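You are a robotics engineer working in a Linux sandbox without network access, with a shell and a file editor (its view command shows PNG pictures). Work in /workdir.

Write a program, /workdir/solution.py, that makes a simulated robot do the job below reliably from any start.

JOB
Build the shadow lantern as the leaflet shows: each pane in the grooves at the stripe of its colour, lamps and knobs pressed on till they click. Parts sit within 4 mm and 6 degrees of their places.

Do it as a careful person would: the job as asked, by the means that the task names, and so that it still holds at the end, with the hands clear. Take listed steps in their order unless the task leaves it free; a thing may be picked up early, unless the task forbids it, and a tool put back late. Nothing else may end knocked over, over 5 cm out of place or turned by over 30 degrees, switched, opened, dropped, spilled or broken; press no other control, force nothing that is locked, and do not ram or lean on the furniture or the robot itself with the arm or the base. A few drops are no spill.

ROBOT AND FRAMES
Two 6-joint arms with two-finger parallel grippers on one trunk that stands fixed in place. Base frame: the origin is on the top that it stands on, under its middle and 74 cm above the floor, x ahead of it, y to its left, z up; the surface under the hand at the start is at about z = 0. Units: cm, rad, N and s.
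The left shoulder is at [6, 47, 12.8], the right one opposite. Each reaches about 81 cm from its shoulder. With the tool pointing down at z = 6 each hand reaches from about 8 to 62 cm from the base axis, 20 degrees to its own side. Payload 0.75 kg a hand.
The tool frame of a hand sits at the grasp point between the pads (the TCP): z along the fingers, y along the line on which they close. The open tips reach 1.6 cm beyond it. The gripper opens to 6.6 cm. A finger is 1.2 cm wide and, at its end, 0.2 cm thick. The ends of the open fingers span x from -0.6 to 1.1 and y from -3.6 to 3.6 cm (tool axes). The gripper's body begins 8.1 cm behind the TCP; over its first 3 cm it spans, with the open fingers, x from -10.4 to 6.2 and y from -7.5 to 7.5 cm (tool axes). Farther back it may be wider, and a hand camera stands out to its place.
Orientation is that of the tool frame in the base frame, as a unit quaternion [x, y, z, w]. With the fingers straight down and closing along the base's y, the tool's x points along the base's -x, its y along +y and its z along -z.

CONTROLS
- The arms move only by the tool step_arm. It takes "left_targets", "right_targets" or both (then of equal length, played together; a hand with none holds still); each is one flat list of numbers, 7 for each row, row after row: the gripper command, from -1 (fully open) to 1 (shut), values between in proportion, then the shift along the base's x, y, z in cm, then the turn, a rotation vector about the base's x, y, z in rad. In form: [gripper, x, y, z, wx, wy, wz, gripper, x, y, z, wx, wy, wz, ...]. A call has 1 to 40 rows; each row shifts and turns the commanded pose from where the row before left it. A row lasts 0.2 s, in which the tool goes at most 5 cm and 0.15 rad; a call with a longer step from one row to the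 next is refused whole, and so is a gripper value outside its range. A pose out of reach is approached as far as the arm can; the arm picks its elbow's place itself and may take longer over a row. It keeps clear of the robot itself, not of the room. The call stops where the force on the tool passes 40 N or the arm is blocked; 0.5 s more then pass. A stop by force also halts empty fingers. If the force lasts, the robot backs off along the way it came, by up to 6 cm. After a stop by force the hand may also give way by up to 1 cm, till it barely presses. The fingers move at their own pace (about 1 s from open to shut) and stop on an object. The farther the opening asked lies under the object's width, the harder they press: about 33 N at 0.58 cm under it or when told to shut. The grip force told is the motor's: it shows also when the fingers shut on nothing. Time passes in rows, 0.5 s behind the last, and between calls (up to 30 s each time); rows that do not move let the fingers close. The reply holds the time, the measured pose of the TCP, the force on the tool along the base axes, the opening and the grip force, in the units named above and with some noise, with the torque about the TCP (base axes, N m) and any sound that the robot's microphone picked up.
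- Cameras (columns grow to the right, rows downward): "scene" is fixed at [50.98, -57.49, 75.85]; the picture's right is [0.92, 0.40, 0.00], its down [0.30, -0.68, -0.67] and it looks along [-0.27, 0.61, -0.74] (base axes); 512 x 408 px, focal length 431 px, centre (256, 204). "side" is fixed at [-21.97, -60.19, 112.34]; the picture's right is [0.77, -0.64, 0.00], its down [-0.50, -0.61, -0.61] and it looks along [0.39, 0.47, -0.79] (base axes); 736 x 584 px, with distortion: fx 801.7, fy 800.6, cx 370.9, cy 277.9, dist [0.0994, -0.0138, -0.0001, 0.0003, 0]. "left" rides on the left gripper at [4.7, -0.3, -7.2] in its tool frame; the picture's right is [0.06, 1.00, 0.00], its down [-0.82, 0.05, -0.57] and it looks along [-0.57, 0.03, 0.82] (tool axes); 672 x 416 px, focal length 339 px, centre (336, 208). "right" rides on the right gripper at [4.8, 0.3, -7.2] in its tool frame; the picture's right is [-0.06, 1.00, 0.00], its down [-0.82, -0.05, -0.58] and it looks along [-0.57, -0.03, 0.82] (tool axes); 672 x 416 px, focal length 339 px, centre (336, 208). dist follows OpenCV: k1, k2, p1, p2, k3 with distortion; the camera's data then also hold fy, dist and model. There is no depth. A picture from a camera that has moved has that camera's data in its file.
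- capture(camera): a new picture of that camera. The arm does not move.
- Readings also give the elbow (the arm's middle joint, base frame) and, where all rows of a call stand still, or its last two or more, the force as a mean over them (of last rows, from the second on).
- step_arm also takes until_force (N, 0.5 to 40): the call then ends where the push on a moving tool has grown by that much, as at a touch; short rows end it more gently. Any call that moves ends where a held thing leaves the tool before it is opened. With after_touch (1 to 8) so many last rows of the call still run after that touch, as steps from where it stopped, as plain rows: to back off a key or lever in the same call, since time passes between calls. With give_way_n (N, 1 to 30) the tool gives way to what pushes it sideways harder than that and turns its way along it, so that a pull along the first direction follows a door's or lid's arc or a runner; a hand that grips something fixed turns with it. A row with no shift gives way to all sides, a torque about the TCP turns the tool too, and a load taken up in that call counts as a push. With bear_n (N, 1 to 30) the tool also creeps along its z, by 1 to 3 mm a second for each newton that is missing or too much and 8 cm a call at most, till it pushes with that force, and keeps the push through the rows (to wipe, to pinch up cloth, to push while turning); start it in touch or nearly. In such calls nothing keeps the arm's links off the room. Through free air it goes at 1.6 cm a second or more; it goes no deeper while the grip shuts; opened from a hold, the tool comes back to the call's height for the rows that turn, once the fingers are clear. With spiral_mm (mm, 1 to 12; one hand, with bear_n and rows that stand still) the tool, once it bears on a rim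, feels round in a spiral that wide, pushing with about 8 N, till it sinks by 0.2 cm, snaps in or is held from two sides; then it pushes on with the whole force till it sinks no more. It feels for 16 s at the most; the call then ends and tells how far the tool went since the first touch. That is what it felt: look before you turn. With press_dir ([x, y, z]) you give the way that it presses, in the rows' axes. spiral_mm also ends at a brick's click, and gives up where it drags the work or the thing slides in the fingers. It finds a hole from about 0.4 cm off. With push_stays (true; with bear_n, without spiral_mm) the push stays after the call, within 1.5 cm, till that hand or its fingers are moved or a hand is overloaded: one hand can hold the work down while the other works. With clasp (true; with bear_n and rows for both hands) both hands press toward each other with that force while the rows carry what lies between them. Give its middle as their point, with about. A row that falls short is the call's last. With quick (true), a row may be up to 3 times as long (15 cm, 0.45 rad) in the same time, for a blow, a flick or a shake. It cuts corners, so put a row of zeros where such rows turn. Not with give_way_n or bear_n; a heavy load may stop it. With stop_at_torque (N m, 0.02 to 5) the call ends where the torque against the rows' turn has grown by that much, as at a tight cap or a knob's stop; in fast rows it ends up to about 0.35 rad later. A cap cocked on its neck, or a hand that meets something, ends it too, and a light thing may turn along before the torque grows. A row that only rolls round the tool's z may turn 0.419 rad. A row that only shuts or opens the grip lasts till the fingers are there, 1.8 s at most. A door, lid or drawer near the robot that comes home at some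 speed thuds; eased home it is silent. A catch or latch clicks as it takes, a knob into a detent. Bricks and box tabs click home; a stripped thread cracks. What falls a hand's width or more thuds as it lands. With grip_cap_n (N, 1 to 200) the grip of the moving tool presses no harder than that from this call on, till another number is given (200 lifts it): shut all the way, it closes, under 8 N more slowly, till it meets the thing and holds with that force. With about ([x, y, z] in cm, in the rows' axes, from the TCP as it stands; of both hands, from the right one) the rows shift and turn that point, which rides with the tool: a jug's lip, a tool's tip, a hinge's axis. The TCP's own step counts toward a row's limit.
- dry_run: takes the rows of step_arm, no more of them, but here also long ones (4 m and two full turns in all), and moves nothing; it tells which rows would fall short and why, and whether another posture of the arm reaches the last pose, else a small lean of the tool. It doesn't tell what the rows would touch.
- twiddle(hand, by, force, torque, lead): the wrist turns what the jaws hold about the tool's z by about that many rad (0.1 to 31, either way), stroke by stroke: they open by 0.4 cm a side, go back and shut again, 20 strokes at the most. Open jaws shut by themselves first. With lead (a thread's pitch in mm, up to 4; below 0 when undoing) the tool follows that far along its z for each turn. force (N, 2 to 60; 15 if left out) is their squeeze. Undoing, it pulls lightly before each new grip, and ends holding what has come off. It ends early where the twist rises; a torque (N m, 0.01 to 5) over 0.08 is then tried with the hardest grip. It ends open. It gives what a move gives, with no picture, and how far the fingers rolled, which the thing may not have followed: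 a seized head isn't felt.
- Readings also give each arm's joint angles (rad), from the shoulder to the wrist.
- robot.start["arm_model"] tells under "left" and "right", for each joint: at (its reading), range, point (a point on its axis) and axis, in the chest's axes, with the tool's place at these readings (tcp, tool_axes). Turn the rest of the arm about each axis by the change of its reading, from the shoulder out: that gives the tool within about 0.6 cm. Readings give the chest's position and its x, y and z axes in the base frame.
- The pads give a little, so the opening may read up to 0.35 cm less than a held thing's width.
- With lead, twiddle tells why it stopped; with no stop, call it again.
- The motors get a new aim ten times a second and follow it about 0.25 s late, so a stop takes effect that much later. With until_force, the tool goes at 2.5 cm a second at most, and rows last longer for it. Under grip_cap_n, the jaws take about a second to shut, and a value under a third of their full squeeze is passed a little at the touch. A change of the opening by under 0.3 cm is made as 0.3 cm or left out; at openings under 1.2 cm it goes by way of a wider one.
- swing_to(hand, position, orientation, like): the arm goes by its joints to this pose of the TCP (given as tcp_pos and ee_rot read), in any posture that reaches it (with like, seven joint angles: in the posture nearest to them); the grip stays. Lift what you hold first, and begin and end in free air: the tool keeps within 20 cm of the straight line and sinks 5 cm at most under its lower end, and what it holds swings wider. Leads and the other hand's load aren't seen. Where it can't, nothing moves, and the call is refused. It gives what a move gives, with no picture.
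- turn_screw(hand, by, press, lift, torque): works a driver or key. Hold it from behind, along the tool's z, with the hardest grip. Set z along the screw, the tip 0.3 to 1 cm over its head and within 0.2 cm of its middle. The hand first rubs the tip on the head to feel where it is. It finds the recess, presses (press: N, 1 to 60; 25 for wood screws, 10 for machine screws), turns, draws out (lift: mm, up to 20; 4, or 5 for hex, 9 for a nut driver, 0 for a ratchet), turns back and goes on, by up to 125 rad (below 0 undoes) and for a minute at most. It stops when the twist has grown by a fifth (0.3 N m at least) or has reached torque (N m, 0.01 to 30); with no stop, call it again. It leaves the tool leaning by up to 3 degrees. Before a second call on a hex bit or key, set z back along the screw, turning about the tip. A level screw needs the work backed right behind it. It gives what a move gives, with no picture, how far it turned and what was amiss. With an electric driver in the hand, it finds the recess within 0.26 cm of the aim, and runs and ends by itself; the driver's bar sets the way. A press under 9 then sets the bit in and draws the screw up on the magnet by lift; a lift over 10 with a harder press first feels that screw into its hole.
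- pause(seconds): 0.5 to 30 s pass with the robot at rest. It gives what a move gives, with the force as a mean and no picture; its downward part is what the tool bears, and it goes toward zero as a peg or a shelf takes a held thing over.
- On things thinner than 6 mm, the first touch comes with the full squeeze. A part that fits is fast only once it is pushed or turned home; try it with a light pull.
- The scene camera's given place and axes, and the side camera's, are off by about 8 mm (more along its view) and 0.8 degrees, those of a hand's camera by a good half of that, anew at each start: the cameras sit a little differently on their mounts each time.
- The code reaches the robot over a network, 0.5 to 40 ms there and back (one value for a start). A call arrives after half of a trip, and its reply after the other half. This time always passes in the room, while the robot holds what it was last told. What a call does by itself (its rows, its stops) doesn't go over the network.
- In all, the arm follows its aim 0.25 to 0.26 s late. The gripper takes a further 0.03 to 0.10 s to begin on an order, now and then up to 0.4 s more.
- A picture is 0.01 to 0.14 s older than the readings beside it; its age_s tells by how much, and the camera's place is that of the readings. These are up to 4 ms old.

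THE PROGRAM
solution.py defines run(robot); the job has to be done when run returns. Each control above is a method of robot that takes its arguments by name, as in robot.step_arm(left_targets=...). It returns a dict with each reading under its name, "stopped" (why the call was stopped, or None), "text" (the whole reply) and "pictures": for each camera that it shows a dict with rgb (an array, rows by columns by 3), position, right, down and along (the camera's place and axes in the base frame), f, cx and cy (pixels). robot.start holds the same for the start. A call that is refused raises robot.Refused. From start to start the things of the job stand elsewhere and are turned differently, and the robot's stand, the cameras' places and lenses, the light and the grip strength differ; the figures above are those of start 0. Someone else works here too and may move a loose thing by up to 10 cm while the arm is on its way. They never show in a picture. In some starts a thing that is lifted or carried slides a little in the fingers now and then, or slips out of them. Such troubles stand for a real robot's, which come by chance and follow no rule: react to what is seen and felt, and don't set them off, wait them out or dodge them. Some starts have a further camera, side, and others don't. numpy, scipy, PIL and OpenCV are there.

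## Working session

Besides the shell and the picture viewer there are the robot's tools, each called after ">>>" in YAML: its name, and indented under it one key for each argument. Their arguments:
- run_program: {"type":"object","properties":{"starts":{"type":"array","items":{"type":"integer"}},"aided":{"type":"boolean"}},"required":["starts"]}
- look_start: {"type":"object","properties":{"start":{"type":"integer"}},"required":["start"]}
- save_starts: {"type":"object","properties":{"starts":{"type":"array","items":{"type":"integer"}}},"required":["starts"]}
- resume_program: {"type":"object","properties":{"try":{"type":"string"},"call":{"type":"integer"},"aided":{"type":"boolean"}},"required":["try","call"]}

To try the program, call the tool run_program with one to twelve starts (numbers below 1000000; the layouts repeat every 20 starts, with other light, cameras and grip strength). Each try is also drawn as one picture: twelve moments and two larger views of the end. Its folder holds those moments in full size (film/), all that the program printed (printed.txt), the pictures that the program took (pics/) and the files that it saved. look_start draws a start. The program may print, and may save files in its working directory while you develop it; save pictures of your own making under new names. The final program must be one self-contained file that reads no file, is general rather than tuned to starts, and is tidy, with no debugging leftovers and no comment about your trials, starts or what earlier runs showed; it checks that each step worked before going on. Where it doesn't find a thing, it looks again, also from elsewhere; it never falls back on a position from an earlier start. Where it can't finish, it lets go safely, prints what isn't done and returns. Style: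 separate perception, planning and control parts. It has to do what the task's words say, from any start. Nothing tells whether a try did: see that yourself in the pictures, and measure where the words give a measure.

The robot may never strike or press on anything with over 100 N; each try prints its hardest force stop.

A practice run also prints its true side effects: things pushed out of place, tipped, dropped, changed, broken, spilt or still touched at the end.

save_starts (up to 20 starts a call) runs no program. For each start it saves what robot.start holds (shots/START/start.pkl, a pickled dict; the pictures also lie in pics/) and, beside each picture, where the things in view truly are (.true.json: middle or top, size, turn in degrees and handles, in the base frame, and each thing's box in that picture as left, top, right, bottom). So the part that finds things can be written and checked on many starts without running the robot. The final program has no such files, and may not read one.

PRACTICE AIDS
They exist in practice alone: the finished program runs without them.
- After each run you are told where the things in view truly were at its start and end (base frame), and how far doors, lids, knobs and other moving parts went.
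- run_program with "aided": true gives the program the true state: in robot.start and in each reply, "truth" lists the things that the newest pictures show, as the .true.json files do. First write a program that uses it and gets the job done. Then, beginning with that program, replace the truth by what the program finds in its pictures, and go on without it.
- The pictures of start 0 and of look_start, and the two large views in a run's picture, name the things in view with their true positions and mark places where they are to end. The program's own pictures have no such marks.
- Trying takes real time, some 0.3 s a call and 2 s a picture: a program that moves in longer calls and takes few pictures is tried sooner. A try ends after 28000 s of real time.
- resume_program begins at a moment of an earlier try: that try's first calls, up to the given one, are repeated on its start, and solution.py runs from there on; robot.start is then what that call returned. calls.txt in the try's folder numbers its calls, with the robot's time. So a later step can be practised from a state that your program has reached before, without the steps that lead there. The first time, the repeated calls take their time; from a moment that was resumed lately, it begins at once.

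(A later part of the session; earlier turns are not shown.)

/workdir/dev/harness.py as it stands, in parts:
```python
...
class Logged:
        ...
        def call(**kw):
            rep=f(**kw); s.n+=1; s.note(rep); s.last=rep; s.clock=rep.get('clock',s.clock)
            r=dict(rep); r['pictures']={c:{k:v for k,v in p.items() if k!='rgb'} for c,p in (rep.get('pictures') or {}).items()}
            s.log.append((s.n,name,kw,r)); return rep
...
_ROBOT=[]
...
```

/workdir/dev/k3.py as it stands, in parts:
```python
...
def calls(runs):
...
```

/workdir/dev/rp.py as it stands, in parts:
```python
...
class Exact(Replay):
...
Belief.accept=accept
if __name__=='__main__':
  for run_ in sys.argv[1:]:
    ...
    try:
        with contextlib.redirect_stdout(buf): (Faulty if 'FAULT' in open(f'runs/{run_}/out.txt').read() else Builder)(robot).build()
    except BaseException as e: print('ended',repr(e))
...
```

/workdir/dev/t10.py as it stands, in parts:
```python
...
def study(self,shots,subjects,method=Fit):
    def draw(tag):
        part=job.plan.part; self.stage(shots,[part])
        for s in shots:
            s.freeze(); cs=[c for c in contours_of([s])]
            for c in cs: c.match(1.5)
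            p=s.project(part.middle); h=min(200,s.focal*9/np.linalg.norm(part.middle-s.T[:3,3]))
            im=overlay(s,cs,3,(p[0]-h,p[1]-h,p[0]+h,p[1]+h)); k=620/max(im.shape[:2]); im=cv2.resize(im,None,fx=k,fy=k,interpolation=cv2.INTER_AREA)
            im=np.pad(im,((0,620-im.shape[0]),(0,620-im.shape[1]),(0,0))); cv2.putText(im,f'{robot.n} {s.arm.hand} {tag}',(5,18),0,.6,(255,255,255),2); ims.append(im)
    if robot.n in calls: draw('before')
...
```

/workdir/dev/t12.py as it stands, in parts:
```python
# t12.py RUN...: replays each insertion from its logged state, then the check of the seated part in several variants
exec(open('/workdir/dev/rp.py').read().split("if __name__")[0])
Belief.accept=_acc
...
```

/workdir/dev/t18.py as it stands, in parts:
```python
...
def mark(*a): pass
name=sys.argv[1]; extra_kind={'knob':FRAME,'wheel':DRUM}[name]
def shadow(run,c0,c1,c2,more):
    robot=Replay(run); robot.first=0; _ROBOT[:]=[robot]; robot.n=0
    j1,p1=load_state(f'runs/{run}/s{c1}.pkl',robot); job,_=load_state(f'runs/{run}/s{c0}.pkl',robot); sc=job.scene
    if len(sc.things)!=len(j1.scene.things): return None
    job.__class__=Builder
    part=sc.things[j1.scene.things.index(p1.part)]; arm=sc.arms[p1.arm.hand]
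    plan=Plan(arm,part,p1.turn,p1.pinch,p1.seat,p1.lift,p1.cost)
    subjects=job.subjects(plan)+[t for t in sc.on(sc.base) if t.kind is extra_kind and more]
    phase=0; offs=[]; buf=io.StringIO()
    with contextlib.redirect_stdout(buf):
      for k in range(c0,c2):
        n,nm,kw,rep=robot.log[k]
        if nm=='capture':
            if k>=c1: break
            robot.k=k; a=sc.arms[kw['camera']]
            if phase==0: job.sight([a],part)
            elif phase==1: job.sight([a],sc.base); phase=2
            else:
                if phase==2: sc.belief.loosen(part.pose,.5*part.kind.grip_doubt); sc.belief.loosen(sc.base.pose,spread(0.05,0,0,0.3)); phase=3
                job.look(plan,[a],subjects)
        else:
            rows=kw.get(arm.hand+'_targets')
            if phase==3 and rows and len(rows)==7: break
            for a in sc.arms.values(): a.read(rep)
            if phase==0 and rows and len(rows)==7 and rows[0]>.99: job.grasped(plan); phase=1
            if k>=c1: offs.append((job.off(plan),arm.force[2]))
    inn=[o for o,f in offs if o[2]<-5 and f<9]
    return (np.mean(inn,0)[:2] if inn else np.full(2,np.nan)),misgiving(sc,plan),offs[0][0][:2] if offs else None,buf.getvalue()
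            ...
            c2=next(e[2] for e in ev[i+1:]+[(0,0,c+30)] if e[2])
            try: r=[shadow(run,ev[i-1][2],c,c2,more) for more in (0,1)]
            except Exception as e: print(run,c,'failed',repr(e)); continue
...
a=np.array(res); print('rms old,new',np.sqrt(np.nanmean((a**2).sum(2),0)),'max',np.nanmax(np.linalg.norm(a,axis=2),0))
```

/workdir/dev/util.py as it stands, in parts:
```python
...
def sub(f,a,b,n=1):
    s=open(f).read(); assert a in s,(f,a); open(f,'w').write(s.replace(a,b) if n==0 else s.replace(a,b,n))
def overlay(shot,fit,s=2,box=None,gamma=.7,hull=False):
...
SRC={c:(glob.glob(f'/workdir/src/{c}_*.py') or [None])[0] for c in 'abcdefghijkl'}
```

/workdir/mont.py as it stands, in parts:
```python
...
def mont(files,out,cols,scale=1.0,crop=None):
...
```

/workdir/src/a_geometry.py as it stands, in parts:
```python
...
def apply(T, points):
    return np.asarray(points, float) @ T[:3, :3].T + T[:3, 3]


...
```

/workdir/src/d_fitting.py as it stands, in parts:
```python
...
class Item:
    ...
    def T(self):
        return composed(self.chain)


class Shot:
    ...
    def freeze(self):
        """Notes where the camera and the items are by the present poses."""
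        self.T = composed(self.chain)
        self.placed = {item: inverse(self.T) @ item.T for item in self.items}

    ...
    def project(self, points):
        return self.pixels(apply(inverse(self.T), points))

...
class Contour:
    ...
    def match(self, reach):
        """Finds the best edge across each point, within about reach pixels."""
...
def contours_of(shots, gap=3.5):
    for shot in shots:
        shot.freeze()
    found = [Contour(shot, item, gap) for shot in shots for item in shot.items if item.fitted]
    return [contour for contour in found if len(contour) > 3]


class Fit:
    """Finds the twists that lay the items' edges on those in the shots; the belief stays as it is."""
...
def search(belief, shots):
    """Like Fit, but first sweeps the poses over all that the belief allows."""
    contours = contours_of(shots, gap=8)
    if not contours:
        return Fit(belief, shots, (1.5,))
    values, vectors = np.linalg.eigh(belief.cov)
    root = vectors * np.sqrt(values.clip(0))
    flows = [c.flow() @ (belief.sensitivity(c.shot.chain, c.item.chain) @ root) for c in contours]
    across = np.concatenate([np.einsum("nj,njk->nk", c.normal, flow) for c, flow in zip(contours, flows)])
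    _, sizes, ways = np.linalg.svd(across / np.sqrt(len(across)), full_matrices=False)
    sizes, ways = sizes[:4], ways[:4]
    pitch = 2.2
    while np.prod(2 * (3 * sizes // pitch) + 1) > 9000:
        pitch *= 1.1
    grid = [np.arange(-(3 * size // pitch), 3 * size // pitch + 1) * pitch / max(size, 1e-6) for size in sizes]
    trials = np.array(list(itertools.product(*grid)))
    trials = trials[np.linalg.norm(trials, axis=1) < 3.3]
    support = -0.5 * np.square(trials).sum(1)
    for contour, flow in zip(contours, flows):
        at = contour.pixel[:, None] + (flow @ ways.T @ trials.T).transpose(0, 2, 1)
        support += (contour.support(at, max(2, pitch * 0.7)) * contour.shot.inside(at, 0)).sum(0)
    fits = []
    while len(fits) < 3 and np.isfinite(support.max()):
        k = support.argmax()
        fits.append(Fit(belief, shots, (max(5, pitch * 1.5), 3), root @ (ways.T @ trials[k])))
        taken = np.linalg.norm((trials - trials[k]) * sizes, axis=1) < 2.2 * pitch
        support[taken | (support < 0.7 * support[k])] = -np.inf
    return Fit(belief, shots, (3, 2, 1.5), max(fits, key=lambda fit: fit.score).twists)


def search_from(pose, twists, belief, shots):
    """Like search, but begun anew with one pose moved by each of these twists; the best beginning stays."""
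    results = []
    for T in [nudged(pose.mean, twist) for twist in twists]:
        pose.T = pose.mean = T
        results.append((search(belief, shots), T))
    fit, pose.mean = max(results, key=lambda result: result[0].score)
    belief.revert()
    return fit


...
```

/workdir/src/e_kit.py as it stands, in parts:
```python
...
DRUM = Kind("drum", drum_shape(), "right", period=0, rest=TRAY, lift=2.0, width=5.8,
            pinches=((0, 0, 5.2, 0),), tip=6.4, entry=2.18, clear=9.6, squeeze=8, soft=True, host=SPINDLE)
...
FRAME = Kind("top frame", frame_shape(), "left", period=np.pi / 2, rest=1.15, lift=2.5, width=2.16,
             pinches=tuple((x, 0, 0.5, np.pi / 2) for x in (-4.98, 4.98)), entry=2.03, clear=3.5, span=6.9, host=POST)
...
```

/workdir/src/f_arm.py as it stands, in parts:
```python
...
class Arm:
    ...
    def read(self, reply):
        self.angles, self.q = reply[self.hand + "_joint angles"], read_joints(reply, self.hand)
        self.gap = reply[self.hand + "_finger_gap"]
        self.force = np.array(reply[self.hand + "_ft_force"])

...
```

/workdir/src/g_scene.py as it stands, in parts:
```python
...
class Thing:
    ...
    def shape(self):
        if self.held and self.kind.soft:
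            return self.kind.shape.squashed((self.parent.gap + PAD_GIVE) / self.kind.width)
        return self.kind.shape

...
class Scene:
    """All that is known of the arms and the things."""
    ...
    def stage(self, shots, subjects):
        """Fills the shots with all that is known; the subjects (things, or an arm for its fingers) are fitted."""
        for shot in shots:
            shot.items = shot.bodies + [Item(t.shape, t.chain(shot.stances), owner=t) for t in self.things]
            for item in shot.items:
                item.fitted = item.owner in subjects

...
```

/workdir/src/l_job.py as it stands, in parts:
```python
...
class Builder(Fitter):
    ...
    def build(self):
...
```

```bash
cd /workdir && A=$(cd runs; ls -d 034* 035*); B=$(cd runs; ls -d 036* 037* 041*); (dev/p dev/t18.py knob $A > /tmp/k1.txt 2>&1 &  dev/p dev/t18.py knob $B > /tmp/k2.txt 2>&1; wait); cat /tmp/k1.txt /tmp/k2.txt | cut -c1-130
```

```text
034_start700 559 old [ 0.5 -1. ] 0.112 new [ 0.2 -0.9] 0.109 shift [-0.3  0.1] jumps [0, 0]
034_start700 598 old [ 0.1 -1.1] 0.117 new [ 0.3 -0.9] 0.115 shift [0.3 0.2] jumps [0, 0]
034_start700 634 old [0.7 0.6] 0.126 new [0.4 0.8] 0.125 shift [-0.3  0.1] jumps [0, 0]
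034_start700 667 old [ 0.3 -0.8] 0.118 new [ 0.2 -0.4] 0.128 shift [-0.2  0.3] jumps [0, 1]
034_start701 622 old [ 0.2 -2. ] 0.129 new [ 0.  -1.8] 0.127 shift [-0.2  0.2] jumps [0, 0]
034_start701 654 old [ 0.5 -1.1] 0.114 new [ 0.9 -1.9] 0.111 shift [ 0.4 -0.4] jumps [0, 0]
034_start701 692 old [-0.  -0.9] 0.115 new [-0.  -1.3] 0.112 shift [ 0.  -0.4] jumps [0, 0]
034_start701 728 old [-0.2 -1.1] 0.102 new [-0.6 -1. ] 0.109 shift [-0.4  0.1] jumps [0, 1]
034_start702 564 old [ 0.7 -0.3] 0.116 new [ 0.6 -0.1] 0.113 shift [0.  0.2] jumps [0, 0]
034_start702 601 old [-0.1 -0.8] 0.129 new [3.1 5.2] 0.129 shift [3.3 6. ] jumps [0, 1]
034_start702 633 old [ 0.3 -0.3] 0.109 new [ 0.3 -0.3] 0.108 shift [0. 0.] jumps [0, 0]
034_start702 669 old [-0.  -0.5] 0.118 new [-0.5  1.2] 0.114 shift [-0.4  1.6] jumps [0, 0]
034_start703 598 old [-0.1 -0.4] 0.117 new [-0.2 -0.2] 0.116 shift [-0.1  0.2] jumps [0, 0]
034_start703 630 old [ 0.8 -0.6] 0.121 new [-0.5  3.8] 0.131 shift [-1.3  4.6] jumps [0, 0]
034_start703 664 old [ 0.4 -0.1] 0.126 new [-1.5  0.9] 0.123 shift [-1.9  1. ] jumps [0, 0]
034_start703 698 old [ 0.3 -0. ] 0.119 new [-0.   1.1] 0.117 shift [-0.3  1.1] jumps [0, 0]
034_start704 543 old [-0.7 -0.5] 0.120 new [-0.8 -0.4] 0.116 shift [-0.2  0.1] jumps [0, 0]
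034_start704 581 old [-0.1 -0.2] 0.128 new [-0.4  0.4] 0.120 shift [-0.3  0.6] jumps [1, 0]
034_start704 616 old [ 0.1 -0.3] 0.121 new [ 0.2 -0.3] 0.116 shift [0.2 0. ] jumps [0, 0]
034_start704 648 old [ 0.3 -0.8] 0.116 new [ 0.2 -0.2] 0.109 shift [-0.1  0.5] jumps [0, 0]
034_start705 640 old [0.3 0.5] 0.136 new [0.3 0.7] 0.145 shift [0.  0.2] jumps [0, 1]
034_start705 677 old [0.5 0.4] 0.126 new [1.2 0.8] 0.122 shift [0.7 0.3] jumps [0, 0]
034_start705 712 old [ 1.  -0.9] 0.111 new [ 0.3 -0.3] 0.108 shift [-0.6  0.5] jumps [0, 0]
034_start705 742 old [0.2 0.3] 0.113 new [0.5 0.4] 0.107 shift [0.3 0.1] jumps [0, 0]
034_start706 587 old [-0.3 -0.7] 0.117 new [-0.2 -0.7] 0.115 shift [0.1 0. ] jumps [0, 0]
034_start706 619 old [ 0.6 -1.5] 0.124 new [ 0.3 -1.4] 0.120 shift [-0.2  0. ] jumps [0, 0]
034_start706 651 old [ 0.1 -0.1] 0.126 new [ 0. -0.] 0.125 shift [0. 0.] jumps [0, 0]
034_start706 684 old [-0.1 -0.8] 0.119 new [-1.1  0.8] 0.117 shift [-1.   1.6] jumps [0, 0]
034_start707 563 old [ 0.7 -0.4] 0.121 new [0.3 0.4] 0.120 shift [-0.4  0.8] jumps [0, 0]
034_start707 674 old [ 0.4 -0.4] 0.110 new [-0.   0.2] 0.107 shift [-0.4  0.6] jumps [0, 0]
034_start707 707 old [ 0.3 -0.3] 0.118 new [ 2.7 -6.3] 0.132 shift [ 2.4 -6.1] jumps [0, 1]
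034_start708 571 old [ 0.2 -0.9] 0.129 new [-0.2 -0.7] 0.136 shift [-0.2  0.3] jumps [0, 1]
034_start708 604 old [-0.1  0. ] 0.117 new [-0.4  2.9] 0.117 shift [-0.3  2.9] jumps [0, 1]
034_start708 641 old [0.5 0.1] 0.110 new [ 0.2 -0.4] 0.105 shift [-0.4 -0.4] jumps [0, 0]
034_start708 672 old [0.  0.1] 0.110 new [ 0. -0.] 0.109 shift [-0.1 -0.1] jumps [0, 0]
034_start709 572 old [-0.1 -1.4] 0.122 new [-0.2 -1.1] 0.119 shift [0.  0.2] jumps [0, 0]
034_start709 605 old [-0.6 -1. ] 0.119 new [-0.8 -0.9] 0.118 shift [-0.1 -0.1] jumps [0, 0]
034_start709 636 old [-0.1  0. ] 0.119 new [-0.4  0.8] 0.119 shift [-0.2  0.8] jumps [0, 1]
034_start709 673 old [0.4 0.4] 0.106 new [-0.9  2.7] 0.106 shift [-1.3  2.2] jumps [0, 1]
035_start630 621 old [ 0.5 -0.8] 0.114 new [ 0.5 -0.4] 0.109 shift [0.  0.4] jumps [0, 0]
035_start630 652 old [0. 0.] 0.129 new [0.3 0.5] 0.125 shift [0.2 0.4] jumps [0, 0]
035_start630 736 old [-1.   0.2] 0.114 new [-1.2  1.8] 0.123 shift [-0.2  1.5] jumps [0, 0]
035_start631 559 old [ 0.  -0.6] 0.111 new [-0.8  0.6] 0.105 shift [-0.9  1.1] jumps [0, 0]
035_start631 597 old [ 0.6 -0.1] 0.106 new [ 0.2 -0. ] 0.099 shift [-0.4  0. ] jumps [0, 0]
035_start631 628 old [0.2 0.6] 0.111 new [0.1 0.6] 0.107 shift [-0.1  0. ] jumps [0, 0]
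035_start635 619 old [-0.2  0. ] 0.125 new [-0.4  0.3] 0.123 shift [-0.1  0.3] jumps [0, 0]
035_start635 767 old [-0.1 -1.2] 0.105 new [-0.1 -0.5] 0.099 shift [-0.1  0.7] jumps [0, 0]
035_start637 625 old [-0.6 -0.7] 0.129 new [ 1.1 -1.2] 0.121 shift [ 1.7 -0.4] jumps [0, 0]
035_start637 662 old [ 0.2 -0.7] 0.120 new [ 0.6 -1.6] 0.110 shift [ 0.5 -1.3] jumps [0, 0]
035_start639 653 old [0.5 0.1] 0.120 new [0.4 0.1] 0.114 shift [-0.1  0. ] jumps [0, 1]
035_start639 692 old [-0.2  0.7] 0.131 new [0.5 0.9] 0.127 shift [0.7 0.2] jumps [0, 0]
035_start639 764 old [-0.3 -0.3] 0.110 new [ 0.4 -0.3] 0.175 shift [0.7 0. ] jumps [0, 1]
rms old,new [0.832 1.772] max [2.043 6.844]
036_start633 637 old [ 0.1 -0.9] 0.128 new [-0.1 -0.8] 0.125 shift [-0.2  0.1] jumps [0, 0]
036_start633 671 old [-0.4 -0.1] 0.127 new [-0.3 -0.5] 0.134 shift [ 0.2 -0.6] jumps [0, 0]
036_start633 760 old [-0.3 -0.6] 0.112 new [-0.2  0.7] 0.107 shift [0.1 1.3] jumps [0, 0]
036_start639 646 old [0.9 0.7] 0.133 new [0.8 1.2] 0.130 shift [-0.1  0.4] jumps [0, 0]
036_start639 686 old [-0.7  0.8] 0.121 new [-0.6  1. ] 0.117 shift [0.1 0.2] jumps [0, 0]
036_start639 774 old [ 0.4 -0.7] 0.109 new [-0.5  1. ] 0.108 shift [-0.9  1.6] jumps [0, 0]
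036_start642 612 old [ 0.7 -1.4] 0.106 new [ 0.7 -1. ] 0.104 shift [-0.1  0.4] jumps [0, 0]
036_start642 646 old [ 0.3 -0.6] 0.115 new [1.1 1.3] 0.113 shift [0.6 1.9] jumps [0, 0]
036_start642 680 old [ 0.  -0.5] 0.113 new [ 0.  -0.7] 0.110 shift [ 0.1 -0.2] jumps [0, 0]
036_start644 745 old [ 0.2 -1.1] 0.115 new [ 0.2 -0.6] 0.112 shift [-0.1  0.5] jumps [0, 0]
036_start644 780 old [ 0.4 -0.4] 0.126 new [0.3 0.1] 0.121 shift [0.  0.3] jumps [0, 0]
036_start644 878 old [-0.9 -0. ] 0.112 new [-1.2  1.5] 0.106 shift [-0.3  1.4] jumps [0, 0]
036_start646 636 old [ 0.5 -0.8] 0.116 new [ 0.3 -0.6] 0.113 shift [-0.2  0.1] jumps [0, 0]
036_start646 669 old [-0.3 -0.3] 0.122 new [-0.3 -0.3] 0.119 shift [0. 0.] jumps [0, 0]
036_start646 733 old [-0.7  1.5] 0.117 new [-0.2  1.2] 0.115 shift [ 0.5 -0.4] jumps [0, 0]
037_start650 662 old [-0.3 -1.2] 0.111 new [-0.6 -0.7] 0.109 shift [-0.2  0.5] jumps [0, 0]
037_start650 700 old [ 0.6 -0.2] 0.120 new [0.9 0.8] 0.120 shift [0.3 0.9] jumps [0, 0]
037_start650 735 old [-0.1 -0.7] 0.131 new [-0.1 -0.8] 0.128 shift [ 0.  -0.2] jumps [0, 0]
037_start650 768 old [0.5 0.6] 0.116 new [-0.   1.9] 0.115 shift [-0.4  1.3] jumps [0, 1]
037_start651 624 old [-0.1  0.1] 0.115 new [-0.1  0.3] 0.112 shift [0.  0.3] jumps [0, 0]
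037_start651 656 old [0.4 0.4] 0.127 new [1.1 1.2] 0.121 shift [0.6 0.6] jumps [0, 0]
037_start651 693 old [nan nan] 0.100 new [nan nan] 0.078 shift [-5.4  3.3] jumps [1, 0]
037_start651 859 old [ 0.6 -0.2] 0.100 new [0.4 0.6] 0.097 shift [-0.2  0.7] jumps [0, 0]
037_start653 612 old [ 0.7 -1.1] 0.127 new [ 0.5 -0.8] 0.125 shift [-0.2  0.4] jumps [0, 0]
037_start653 648 old [ 0.3 -1.4] 0.119 new [ 0.3 -1.6] 0.117 shift [ 0.1 -0.2] jumps [0, 0]
037_start653 681 old [-0.  -0.5] 0.122 new [-0.6  0.2] 0.118 shift [-0.6  0.7] jumps [0, 0]
037_start653 715 old [-0.3 -0.6] 0.112 new [0.2 0.3] 0.109 shift [0.5 0.8] jumps [0, 0]
041_start711 613 old [ 0.2 -0.3] 0.120 new [-0.1 -0.5] 0.121 shift [-0.3 -0.2] jumps [0, 1]
041_start711 651 old [ 0.3 -0.2] 0.117 new [0.3 0.1] 0.113 shift [0.  0.4] jumps [0, 0]
041_start711 688 old [-0.1 -0.7] 0.106 new [-0.6 -0.6] 0.102 shift [-0.6 -0.1] jumps [0, 0]
041_start711 723 old [ 0.4 -1. ] 0.106 new [-0.2  0.7] 0.110 shift [-0.7  1.5] jumps [0, 0]
041_start803 614 old [-1.4 -0.4] 0.116 new [-1.7 -0.4] 0.113 shift [-0.2 -0.1] jumps [0, 0]
041_start803 648 old [ 0.4 -0.7] 0.128 new [-0.8  3.8] 0.132 shift [-1.3  4.5] jumps [0, 0]
041_start803 682 old [ 0.9 -0.8] 0.113 new [-0.9  0.1] 0.118 shift [-1.8  1.1] jumps [0, 0]
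041_start803 718 old [ 0.3 -0. ] 0.113 new [ 0.5 -0.1] 0.111 shift [ 0.2 -0.2] jumps [0, 0]
041_start806 583 old [ 0.3 -0.6] 0.108 new [ 0.1 -0.7] 0.103 shift [-0.2  0. ] jumps [0, 0]
041_start806 616 old [-0.2 -0.3] 0.127 new [-0.3 -1. ] 0.124 shift [ 0.  -0.6] jumps [0, 0]
041_start806 650 old [ 0.1 -0.6] 0.113 new [ 0.1 -0.7] 0.112 shift [0. 0.] jumps [0, 0]
041_start806 684 old [0.2 0.1] 0.116 new [ 0.6 -0.2] 0.114 shift [ 0.4 -0.3] jumps [0, 0]
041_start809 597 old [ 0.8 -0.8] 0.124 new [ 0.6 -0.2] 0.121 shift [-0.2  0.6] jumps [0, 0]
041_start809 630 old [ 1.  -0.1] 0.130 new [0.5 3.5] 0.123 shift [-0.5  3.6] jumps [0, 1]
041_start809 667 old [ 0.5 -1.4] 0.116 new [ 0.1 -0.4] 0.115 shift [-0.4  1. ] jumps [0, 0]
041_start809 701 old [-0.1 -0.5] 0.114 new [ 0.1 -1.2] 0.135 shift [ 0.2 -0.8] jumps [0, 1]
041_start814 592 old [ 0.3 -1.3] 0.136 new [ 0. -1.] 0.133 shift [-0.1  0.1] jumps [0, 0]
041_start814 633 old [-0.  -1.1] 0.119 new [ 0.2 -1.1] 0.114 shift [0.2 0.1] jumps [0, 0]
041_start814 667 old [ 0.4 -1.1] 0.116 new [-0.2 -0. ] 0.113 shift [-0.6  1.1] jumps [0, 0]
041_start814 702 old [0.2 0.1] 0.103 new [0.2 1.1] 0.100 shift [0.  0.9] jumps [0, 0]
041_start818 594 old [-0.2 -1.1] 0.131 new [-0.2 -1.1] 0.127 shift [-0.1  0. ] jumps [0, 0]
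041_start818 635 old [ 0.2 -0.3] 0.128 new [0.7 0.7] 0.127 shift [0.4 1.2] jumps [0, 0]
041_start818 670 old [ 0.9 -0.3] 0.110 new [2.9 1.5] 0.166 shift [2.1 1.6] jumps [0, 1]
041_start818 707 old [ 0.  -1.2] 0.109 new [ 0.  -0.6] 0.103 shift [0.  0.6] jumps [0, 0]
041_start831 575 old [ 0.4 -0.4] 0.117 new [ 0.4 -0.3] 0.114 shift [0.  0.1] jumps [0, 0]
041_start831 611 old [ 0.7 -1.4] 0.111 new [ 1.4 -1. ] 0.106 shift [0.6 0.3] jumps [0, 0]
041_start831 644 old [ 0.3 -0.9] 0.109 new [ 0.  -0.7] 0.104 shift [-0.4  0.2] jumps [0, 0]
041_start831 678 old [-0.3 -0.3] 0.104 new [-0.2  0.7] 0.099 shift [0.1 0.9] jumps [0, 0]
041_start851 569 old [ 0.3 -0.4] 0.119 new [ 0.3 -0.3] 0.116 shift [0.  0.3] jumps [0, 0]
041_start851 609 old [-0.2 -0.4] 0.126 new [ 0.  -0.4] 0.119 shift [0.3 0. ] jumps [0, 0]
041_start851 643 old [-0.1  0.1] 0.114 new [-0.3  0.3] 0.110 shift [-0.2  0.2] jumps [0, 0]
041_start851 679 old [-0.2 -0.4] 0.106 new [-0.7  1.2] 0.101 shift [-0.4  1.6] jumps [0, 0]
rms old,new [0.903 1.261] max [1.655 3.841]
```

```bash
cd /workdir && cat > dev/t19.py <<'EOF'
# t19.py RUN call...: exact replay, drawing all subjects of the look that ends at each of these calls
exec(open('/workdir/dev/rp.py').read().split("if __name__")[0])
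run_=sys.argv[1]; calls=[int(c) for c in sys.argv[2:]]; ims=[]
class Done(BaseException): pass
_study=Scene.study
def study(self,shots,subjects,method=Fit):
    def draw(tag):
        part=job.plan.part; self.stage(shots,subjects)
        for s in shots:
            s.freeze(); cs=[c for c in contours_of([s])]
            for c in cs: c.match(1.5)
            p=s.project(apply(part.T,(0,0,-.8))); h=min(200,s.focal*4/np.linalg.norm(part.middle-s.T[:3,3]))
            im=overlay(s,cs,4,(p[0]-h,p[1]-h,p[0]+h,p[1]+h)); k=480/max(im.shape[:2]); im=cv2.resize(im,None,fx=k,fy=k,interpolation=cv2.INTER_AREA)
            im=np.pad(im,((0,480-im.shape[0]),(0,480-im.shape[1]),(0,0))); cv2.putText(im,f'{robot.n} {s.arm.hand} {tag}',(5,18),0,.6,(255,255,255),2); ims.append(im)
    if robot.n in calls: draw('before')
    r=_study(self,shots,subjects,method)
    if robot.n in calls: draw('after')
    if robot.n>=calls[-1]: raise Done
    return r
Scene.study=study
robot=Exact(run_); _ROBOT[:]=[robot]
job=(Faulty if 'FAULT' in open(f'runs/{run_}/out.txt').read() else Builder)(robot)
try:
    with contextlib.redirect_stdout(io.StringIO()): job.build()
except Done: pass
mont(ims,'v/a.png',4)
EOF
dev/p - <<'EOF'
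import pickle
st,log=pickle.load(open('runs/037_start651/log.pkl','rb'))
print([(e[0],e[2].get('camera')) for e in log[671:720] if e[1]=='capture'])
EOF
```

```text
[(675, 'left'), (681, 'right'), (683, 'left'), (685, 'left'), (687, 'right'), (690, 'right'), (693, 'right'), (703, 'left'), (704, 'right'), (711, 'left'), (713, 'right'), (715, 'right'), (717, 'right')]
```

```bash
cd /workdir && time SRCDIR=src_old7 dev/p dev/t19.py 037_start651 685 687 690 693 703 711
```

```text
Traceback (most recent call last):
  File "/workdir/dev/t19.py", line 24, in <module>
    with contextlib.redirect_stdout(io.StringIO()): job.build()
                                                    ~~~~~~~~~^^
  File "/workdir/src_old7/l_job.py", line 162, in build
    persist(partial(self.install, kind, seat), partial(self.regroup, kind),
    ~~~~~~~^^^^^^^^^^^^^^^^^^^^^^^^^^^^^^^^^^^^^^^^^^^^^^^^^^^^^^^^^^^^^^^^
  File "/workdir/src_old7/l_job.py", line 16, in persist
    return step()
  File "/workdir/src_old7/l_job.py", line 52, in install
    self.fetch(kind, seat)
    ~~~~~~~~~~^^^^^^^^^^^^
  File "<string>", line 20, in fetch
  File "/workdir/src_old7/l_job.py", line 47, in fetch
    self.take(self.plan)
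    ~~~~~~~~~^^^^^^^^^^^
  File "/workdir/src_old7/k_builder.py", line 55, in take
    self.line_up(plan)
    ~~~~~~~~~~~~^^^^^^
  File "/workdir/src_old7/k_builder.py", line 45, in line_up
    if not self.inspect([arm], part):
           ~~~~~~~~~~~~^^^^^^^^^^^^^
  File "/workdir/src_old7/j_survey.py", line 85, in inspect
    sightings += (self.sight([arm], thing),)
                  ~~~~~~~~~~^^^^^^^^^^^^^^
  File "/workdir/src_old7/j_survey.py", line 72, in sight
    found = scene.study([scene.photograph(arm) for arm in arms], group, method)
                         ~~~~~~~~~~~~~~~~^^^^^
  File "/workdir/src_old7/g_scene.py", line 130, in photograph
    picture = self.robot.capture(camera=arm.hand)["pictures"][arm.hand]
              ~~~~~~~~~~~~~~~~~~^^^^^^^^^^^^^^^^^
  File "<string>", line 15, in capture
AssertionError: 90

real	1m34.343s
user	1m34.211s
sys	0m0.200s
```

View /workdir/v/a.png

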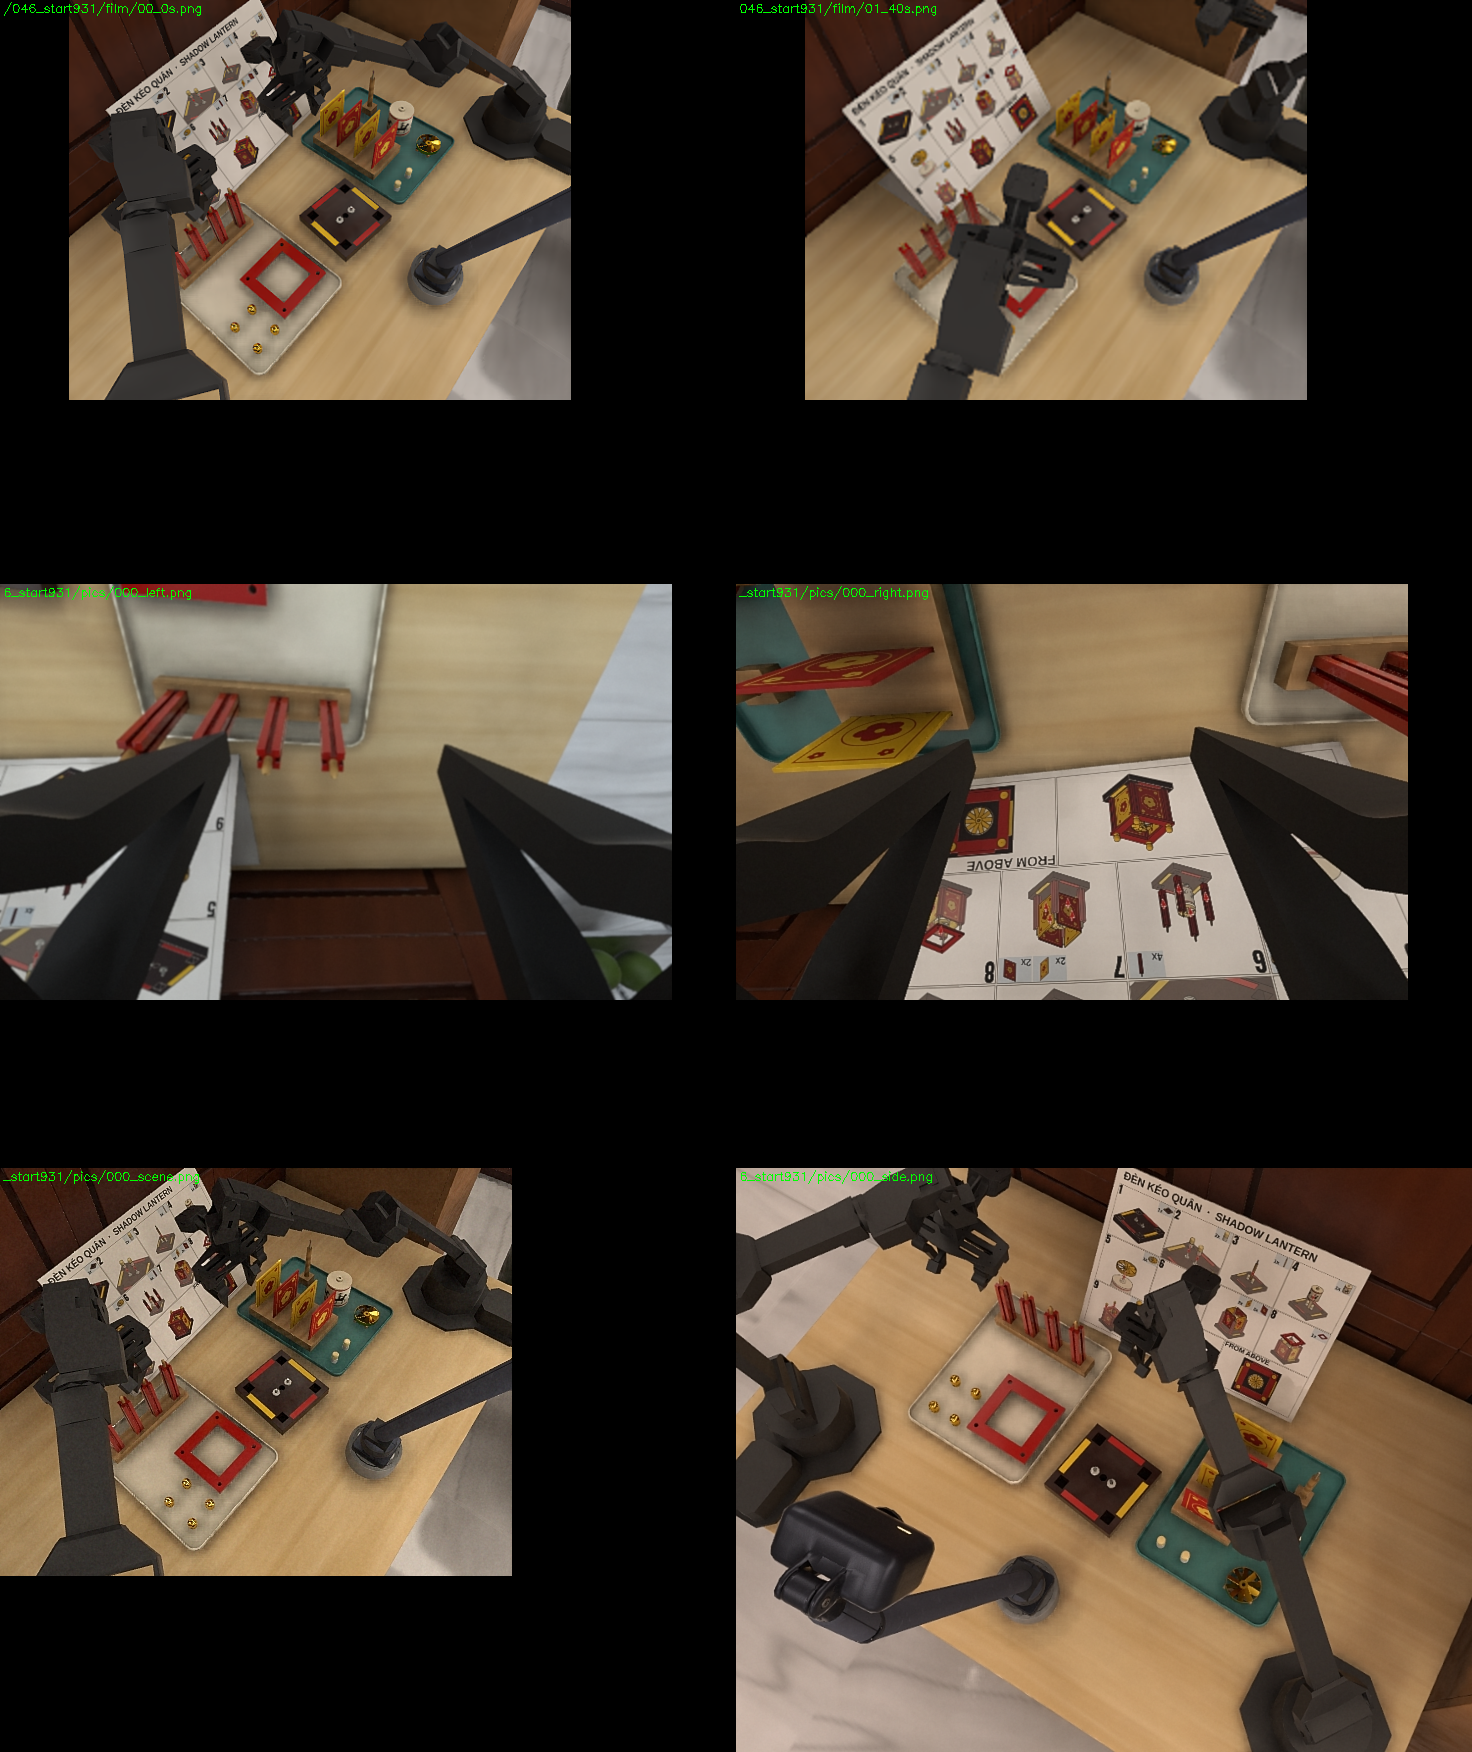

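```bash
cd /workdir && cat > dev/t19.py <<'EOF'
# t19.py RUN c0 c1: shadow replay of one step, drawing each look before and after
exec(open('/workdir/dev/t18.py').read().split("res=[]")[0].replace("name=sys.argv[1]","name='knob'"))
ims=[]; _study=Scene.study; H=float(os.environ.get('H',4))
def study(self,shots,subjects,method=Fit):
    part=next((t for t in self.things if t.held),None)
    def draw(tag):
        self.stage(shots,subjects)
        for s in shots:
            s.freeze(); cs=[c for c in contours_of([s])]
            for c in cs: c.match(1.5)
            p=s.project(apply(part.T,(0,0,-.8))); h=min(200,s.focal*H/np.linalg.norm(part.middle-s.T[:3,3]))
            im=overlay(s,cs,4,(p[0]-h,p[1]-h,p[0]+h,p[1]+h)); k=450/max(im.shape[:2]); im=cv2.resize(im,None,fx=k,fy=k,interpolation=cv2.INTER_AREA)
            im=np.pad(im,((0,450-im.shape[0]),(0,450-im.shape[1]),(0,0))); cv2.putText(im,f'{s.arm.hand} {tag}',(5,18),0,.6,(255,255,255),2); ims.append(im)
    show=part in subjects
    if show: draw('before')
    r=_study(self,shots,subjects,method)
    if show: draw('after')
    return r
Scene.study=study
r=shadow(sys.argv[1],int(sys.argv[2]),int(sys.argv[3]),int(sys.argv[3])+12,int(os.environ.get('MORE',0))); print(r[3][-1200:])
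mont(ims[2:],'v/a.png',4)
EOF
dev/p dev/t19.py 037_start651 671 693 | cut -c1-200
```

```text
  spot left knob [[0.8, 46.0]] [17.959 27.338  1.599]
      jump 0/42      jump 1/41  spot right base [[0.98, 138.0], [1.0, 4.0], [0.62, 8.0], [0.0, 0.0], [1.0, 64.0], [0.0, 0.0], [0.0, 0.0], [0.81, 30.0], [0.0, 0.0], [0.0, 0.0], [0.99, 70.0], [0.99, 72.
  look left [[0.84, 25.0], [1.0, 42.0], [0.91, 31.0]] doubt 0.121 grip [-0.147  0.02  -0.208 -0.001  0.004  0.   ] off [  1.7  -0.2  17.5   7.1   6.2 -12.8]
  look left [[0.83, 25.0], [1.0, 43.0], [0.88, 26.0]] doubt 0.100 grip [-0.147  0.021 -0.211 -0.001  0.006  0.   ] off [ 0.8 -0.8  6.1 11.2  6.5  2.2]
      jump! 9/8  look right [[0.88, 17.0], [0.0, 0.0], [0.64, 16.0]] doubt 0.471 grip [-0.15   0.021 -0.206 -0.001  0.007 -0.   ] off [ 5.7 -3.   6.  12.   7.4 -3.8]
  look right [[0.94, 17.0], [0.0, 0.0], [0.96, 67.0]] doubt 0.092 grip [-0.151  0.022 -0.205 -0.     0.007 -0.   ] off [  5.3  -3.6   6.8   9.3   5.6 -12.9]
  look right [[0.75, 16.0], [0.0, 0.0], [0.6, 16.0]] doubt 0.072 grip [-0.152  0.022 -0.205 -0.     0.007 -0.   ] off [  5.6  -3.4   7.5   8.6   4.6 -14.5]
```

View /workdir/v/a.png

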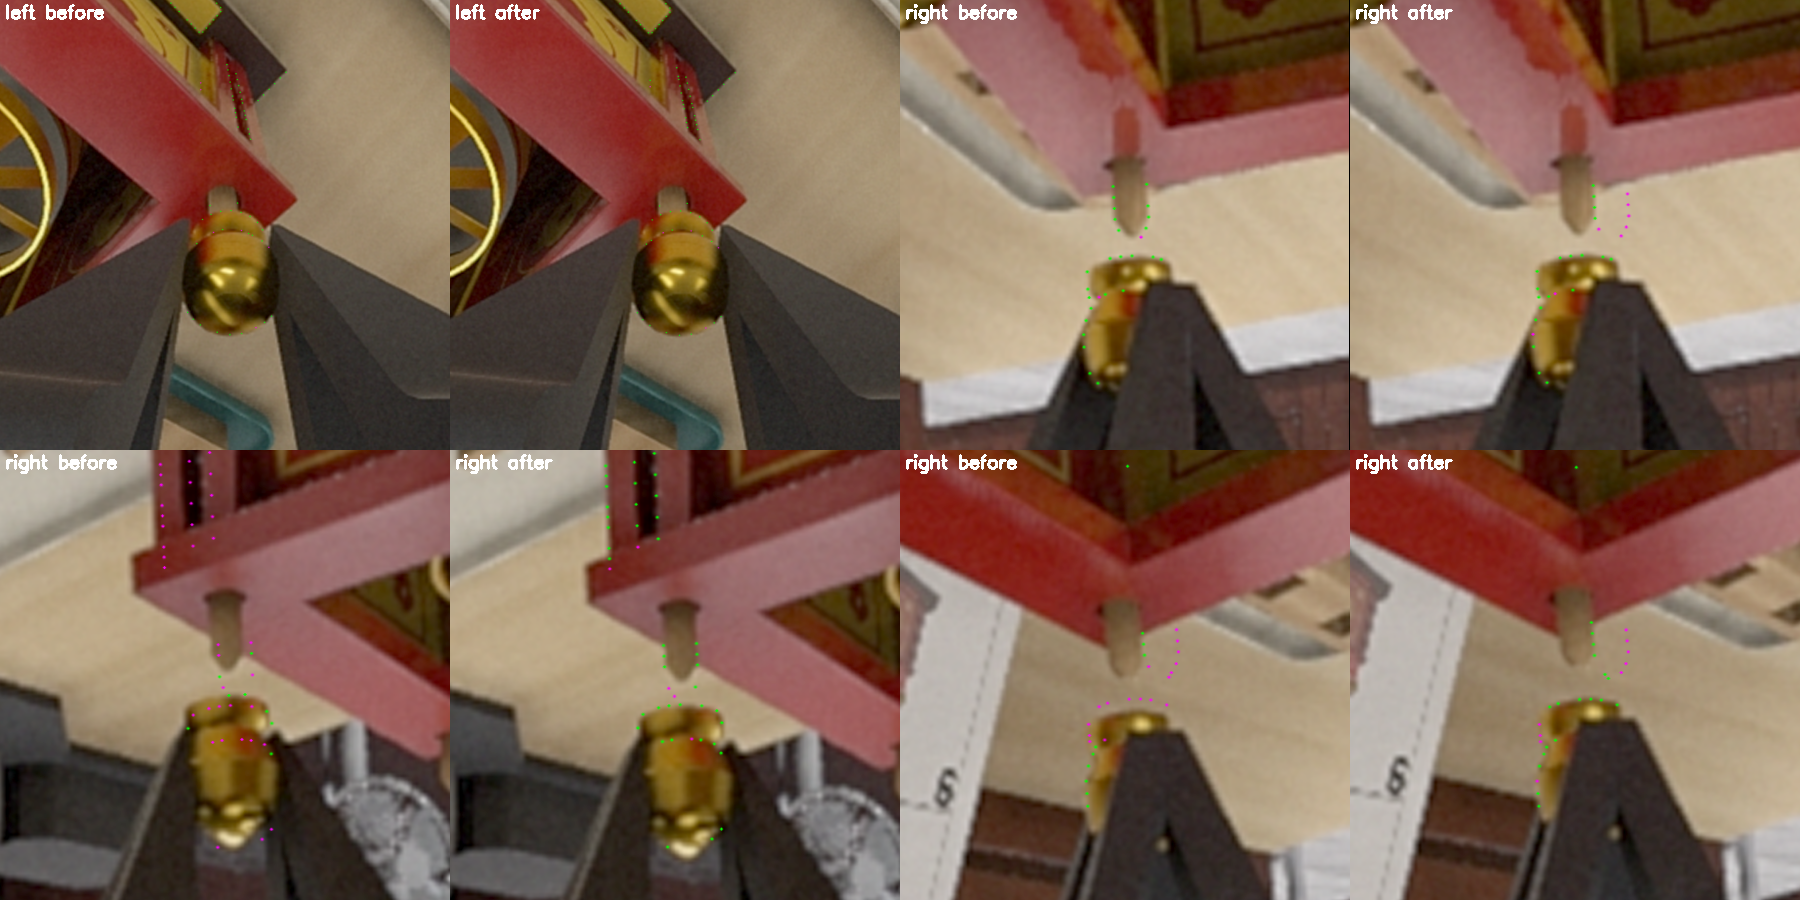

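```bash
cd /workdir && cat > /tmp/d1.py <<'EOF'
exec(open('/workdir/dev/t18.py').read().split("res=[]")[0].replace("name=sys.argv[1]","name='knob'"))
_search=search; out=[]
def search(belief,shots):
    f=_search(belief,shots); g=Fit(belief,shots,(3,2,1.5))
    d=lambda f:f'score {f.score:.1f} strain {f.strain:.1f} '+str([(c.item.owner.kind.name,len(c),round(float(h.sum()),1)) for c,h in zip(f.contours,f.hits) if c.item.owner.kind.name in('knob','post','base')][:4])
    out.append(shots[0].arm.hand+' search '+d(f)+'   | plain '+d(g)); return f
r=shadow('037_start651',671,693,705,0); print('\n'.join(out))
EOF
dev/p /tmp/d1.py | cut -c1-260
```

```text
left search score 36.8 strain 0.2 [('knob', 46, 37.0)]   | plain score 36.8 strain 0.2 [('knob', 46, 37.0)]
right search score 523.8 strain 0.4 [('base', 138, 135.0), ('post', 70, 69.0), ('post', 72, 71.0), ('post', 10, 5.0)]   | plain score 522.8 strain 0.4 [('base', 138, 135.0), ('post', 70, 69.0), ('post', 72, 71.0), ('post', 10, 5.0)]
right search score 523.8 strain 0.3 [('base', 138, 135.0), ('post', 70, 69.0), ('post', 72, 71.0), ('post', 10, 5.0)]   | plain score 523.8 strain 0.3 [('base', 138, 135.0), ('post', 70, 69.0), ('post', 72, 71.0), ('post', 10, 5.0)]
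right search score 517.8 strain 0.4 [('base', 138, 135.0), ('post', 70, 69.0), ('post', 72, 71.0), ('post', 8, 5.0)]   | plain score 520.5 strain 0.4 [('base', 138, 136.0), ('post', 70, 69.0), ('post', 72, 71.0), ('post', 8, 5.0)]
right search score 518.9 strain 0.3 [('base', 138, 135.0), ('post', 70, 69.0), ('post', 72, 71.0), ('post', 8, 5.0)]   | plain score 519.5 strain 0.3 [('base', 138, 135.0), ('post', 70, 69.0), ('post', 72, 71.0), ('post', 8, 5.0)]
left search score 90.0 strain 1.4 [('base', 42, 42.0), ('post', 31, 28.3), ('knob', 25, 21.0)]   | plain score 81.7 strain 1.1 [('base', 42, 42.0), ('post', 27, 25.0), ('knob', 25, 15.8)]
left search score 86.1 strain 0.5 [('base', 43, 43.0), ('post', 26, 22.8), ('knob', 25, 20.8)]   | plain score 88.0 strain 0.3 [('base', 43, 43.0), ('post', 26, 24.5), ('knob', 25, 20.8)]
right search score 15.2 strain 2.0 [('post', 16, 6.2), ('knob', 17, 11.0)]   | plain score 26.3 strain 0.7 [('post', 18, 10.0), ('knob', 17, 17.0)]
right search score 23.9 strain 1.4 [('post', 16, 10.3), ('knob', 17, 15.0)]   | plain score 25.6 strain 0.4 [('post', 17, 10.0), ('knob', 17, 16.0)]
right search score 79.6 strain 0.4 [('post', 67, 64.0), ('knob', 17, 16.0)]   | plain score 80.3 strain 0.4 [('post', 69, 64.7), ('knob', 17, 16.0)]
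right search score 21.3 strain 0.2 [('post', 16, 9.6), ('knob', 16, 12.0)]   | plain score 19.6 strain 0.3 [('post', 14, 6.9), ('knob', 16, 13.0)]
```

```bash
cd /workdir && cp -r src src_old8 && dev/p - <<'EOF'
from util import *
sub(SRC['d'],'''    return Fit(belief, shots, (3, 2, 1.5), max(fits, key=lambda fit: fit.score).twists)
''','''    starts = max(fits, key=lambda fit: fit.score).twists, None
    return max((Fit(belief, shots, (3, 2, 1.5), twists) for twists in starts), key=lambda fit: fit.score)
''')
sub(SRC['d'],'''"""Like Fit, but first sweeps the poses over all that the belief allows."""''','''"""Like Fit, but also begun from the best places in a sweep of the poses over all that the belief allows."""''')
EOF
cat > dev/t20.py <<'EOF'
# t20.py KIND runs...: shadow replay of steps with the old and the new search; believed offset once the part is truly in
exec(open('/workdir/dev/t18.py').read().split("res=[]")[0].replace("{'knob':FRAME,'wheel':DRUM}[name]","None"))
new=search; _s=open('/workdir/src_old8/d_fitting.py').read(); exec(_s[_s.index('def search(b'):_s.index('def search_from')]); old=search
exec(open('/workdir/dev/t18.py').read().split("def shadow")[1].split('res=[]')[1].join(['res=[]\ndef both(run,a,b,c):\n    global search\n    r=[]\n    for search in (old,new): r.append(shadow(run,a,b,c,0))\n    return r\n','']).replace("[shadow(run,ev[i-1][2],c,c2,more) for more in (0,1)]","both(run,ev[i-1][2],c,c2)"))
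EOF
A=$(cd runs; ls -d 034* 035*); B=$(cd runs; ls -d 036* 037* 041*); (dev/p dev/t20.py knob $A > /tmp/k1.txt 2>&1 &  dev/p dev/t20.py knob $B > /tmp/k2.txt 2>&1; wait); cat /tmp/k1.txt /tmp/k2.txt | cut -c1-130 | dev/p -c "
import sys,re
n=0
for l in sys.stdin:
    m=re.search(r'shift \[(.*?)\] jumps (.*)',l); n+=1
    if not m or max(abs(float(x)) for x in m.group(1).split())>.3 or m.group(2)!='[0, 0]': print(l,end='')
print(n)"
```

```text
034_start704 581 old [-0.1 -0.2] 0.128 new [-0.4 -0.8] 0.122 shift [-0.3 -0.7] jumps [1, 0]
035_start631 559 old [ 0.  -0.6] 0.111 new [-0.2  0.3] 0.111 shift [-0.2  0.7] jumps [0, 0]
035_start637 625 old [-0.6 -0.7] 0.129 new [-1.1 -0.9] 0.141 shift [-0.6  0.1] jumps [0, 0]
035_start637 662 old [ 0.2 -0.7] 0.120 new [ 0.6 -1.1] 0.117 shift [ 0.3 -0.7] jumps [0, 0]
rms old,new [0.832 0.862] max [2.043 2.043]
037_start651 693 old [nan nan] 0.100 new [nan nan] 0.081 shift [-5.   3.6] jumps [1, 0]
rms old,new [0.903 0.893] max [1.655 1.655]
113
```

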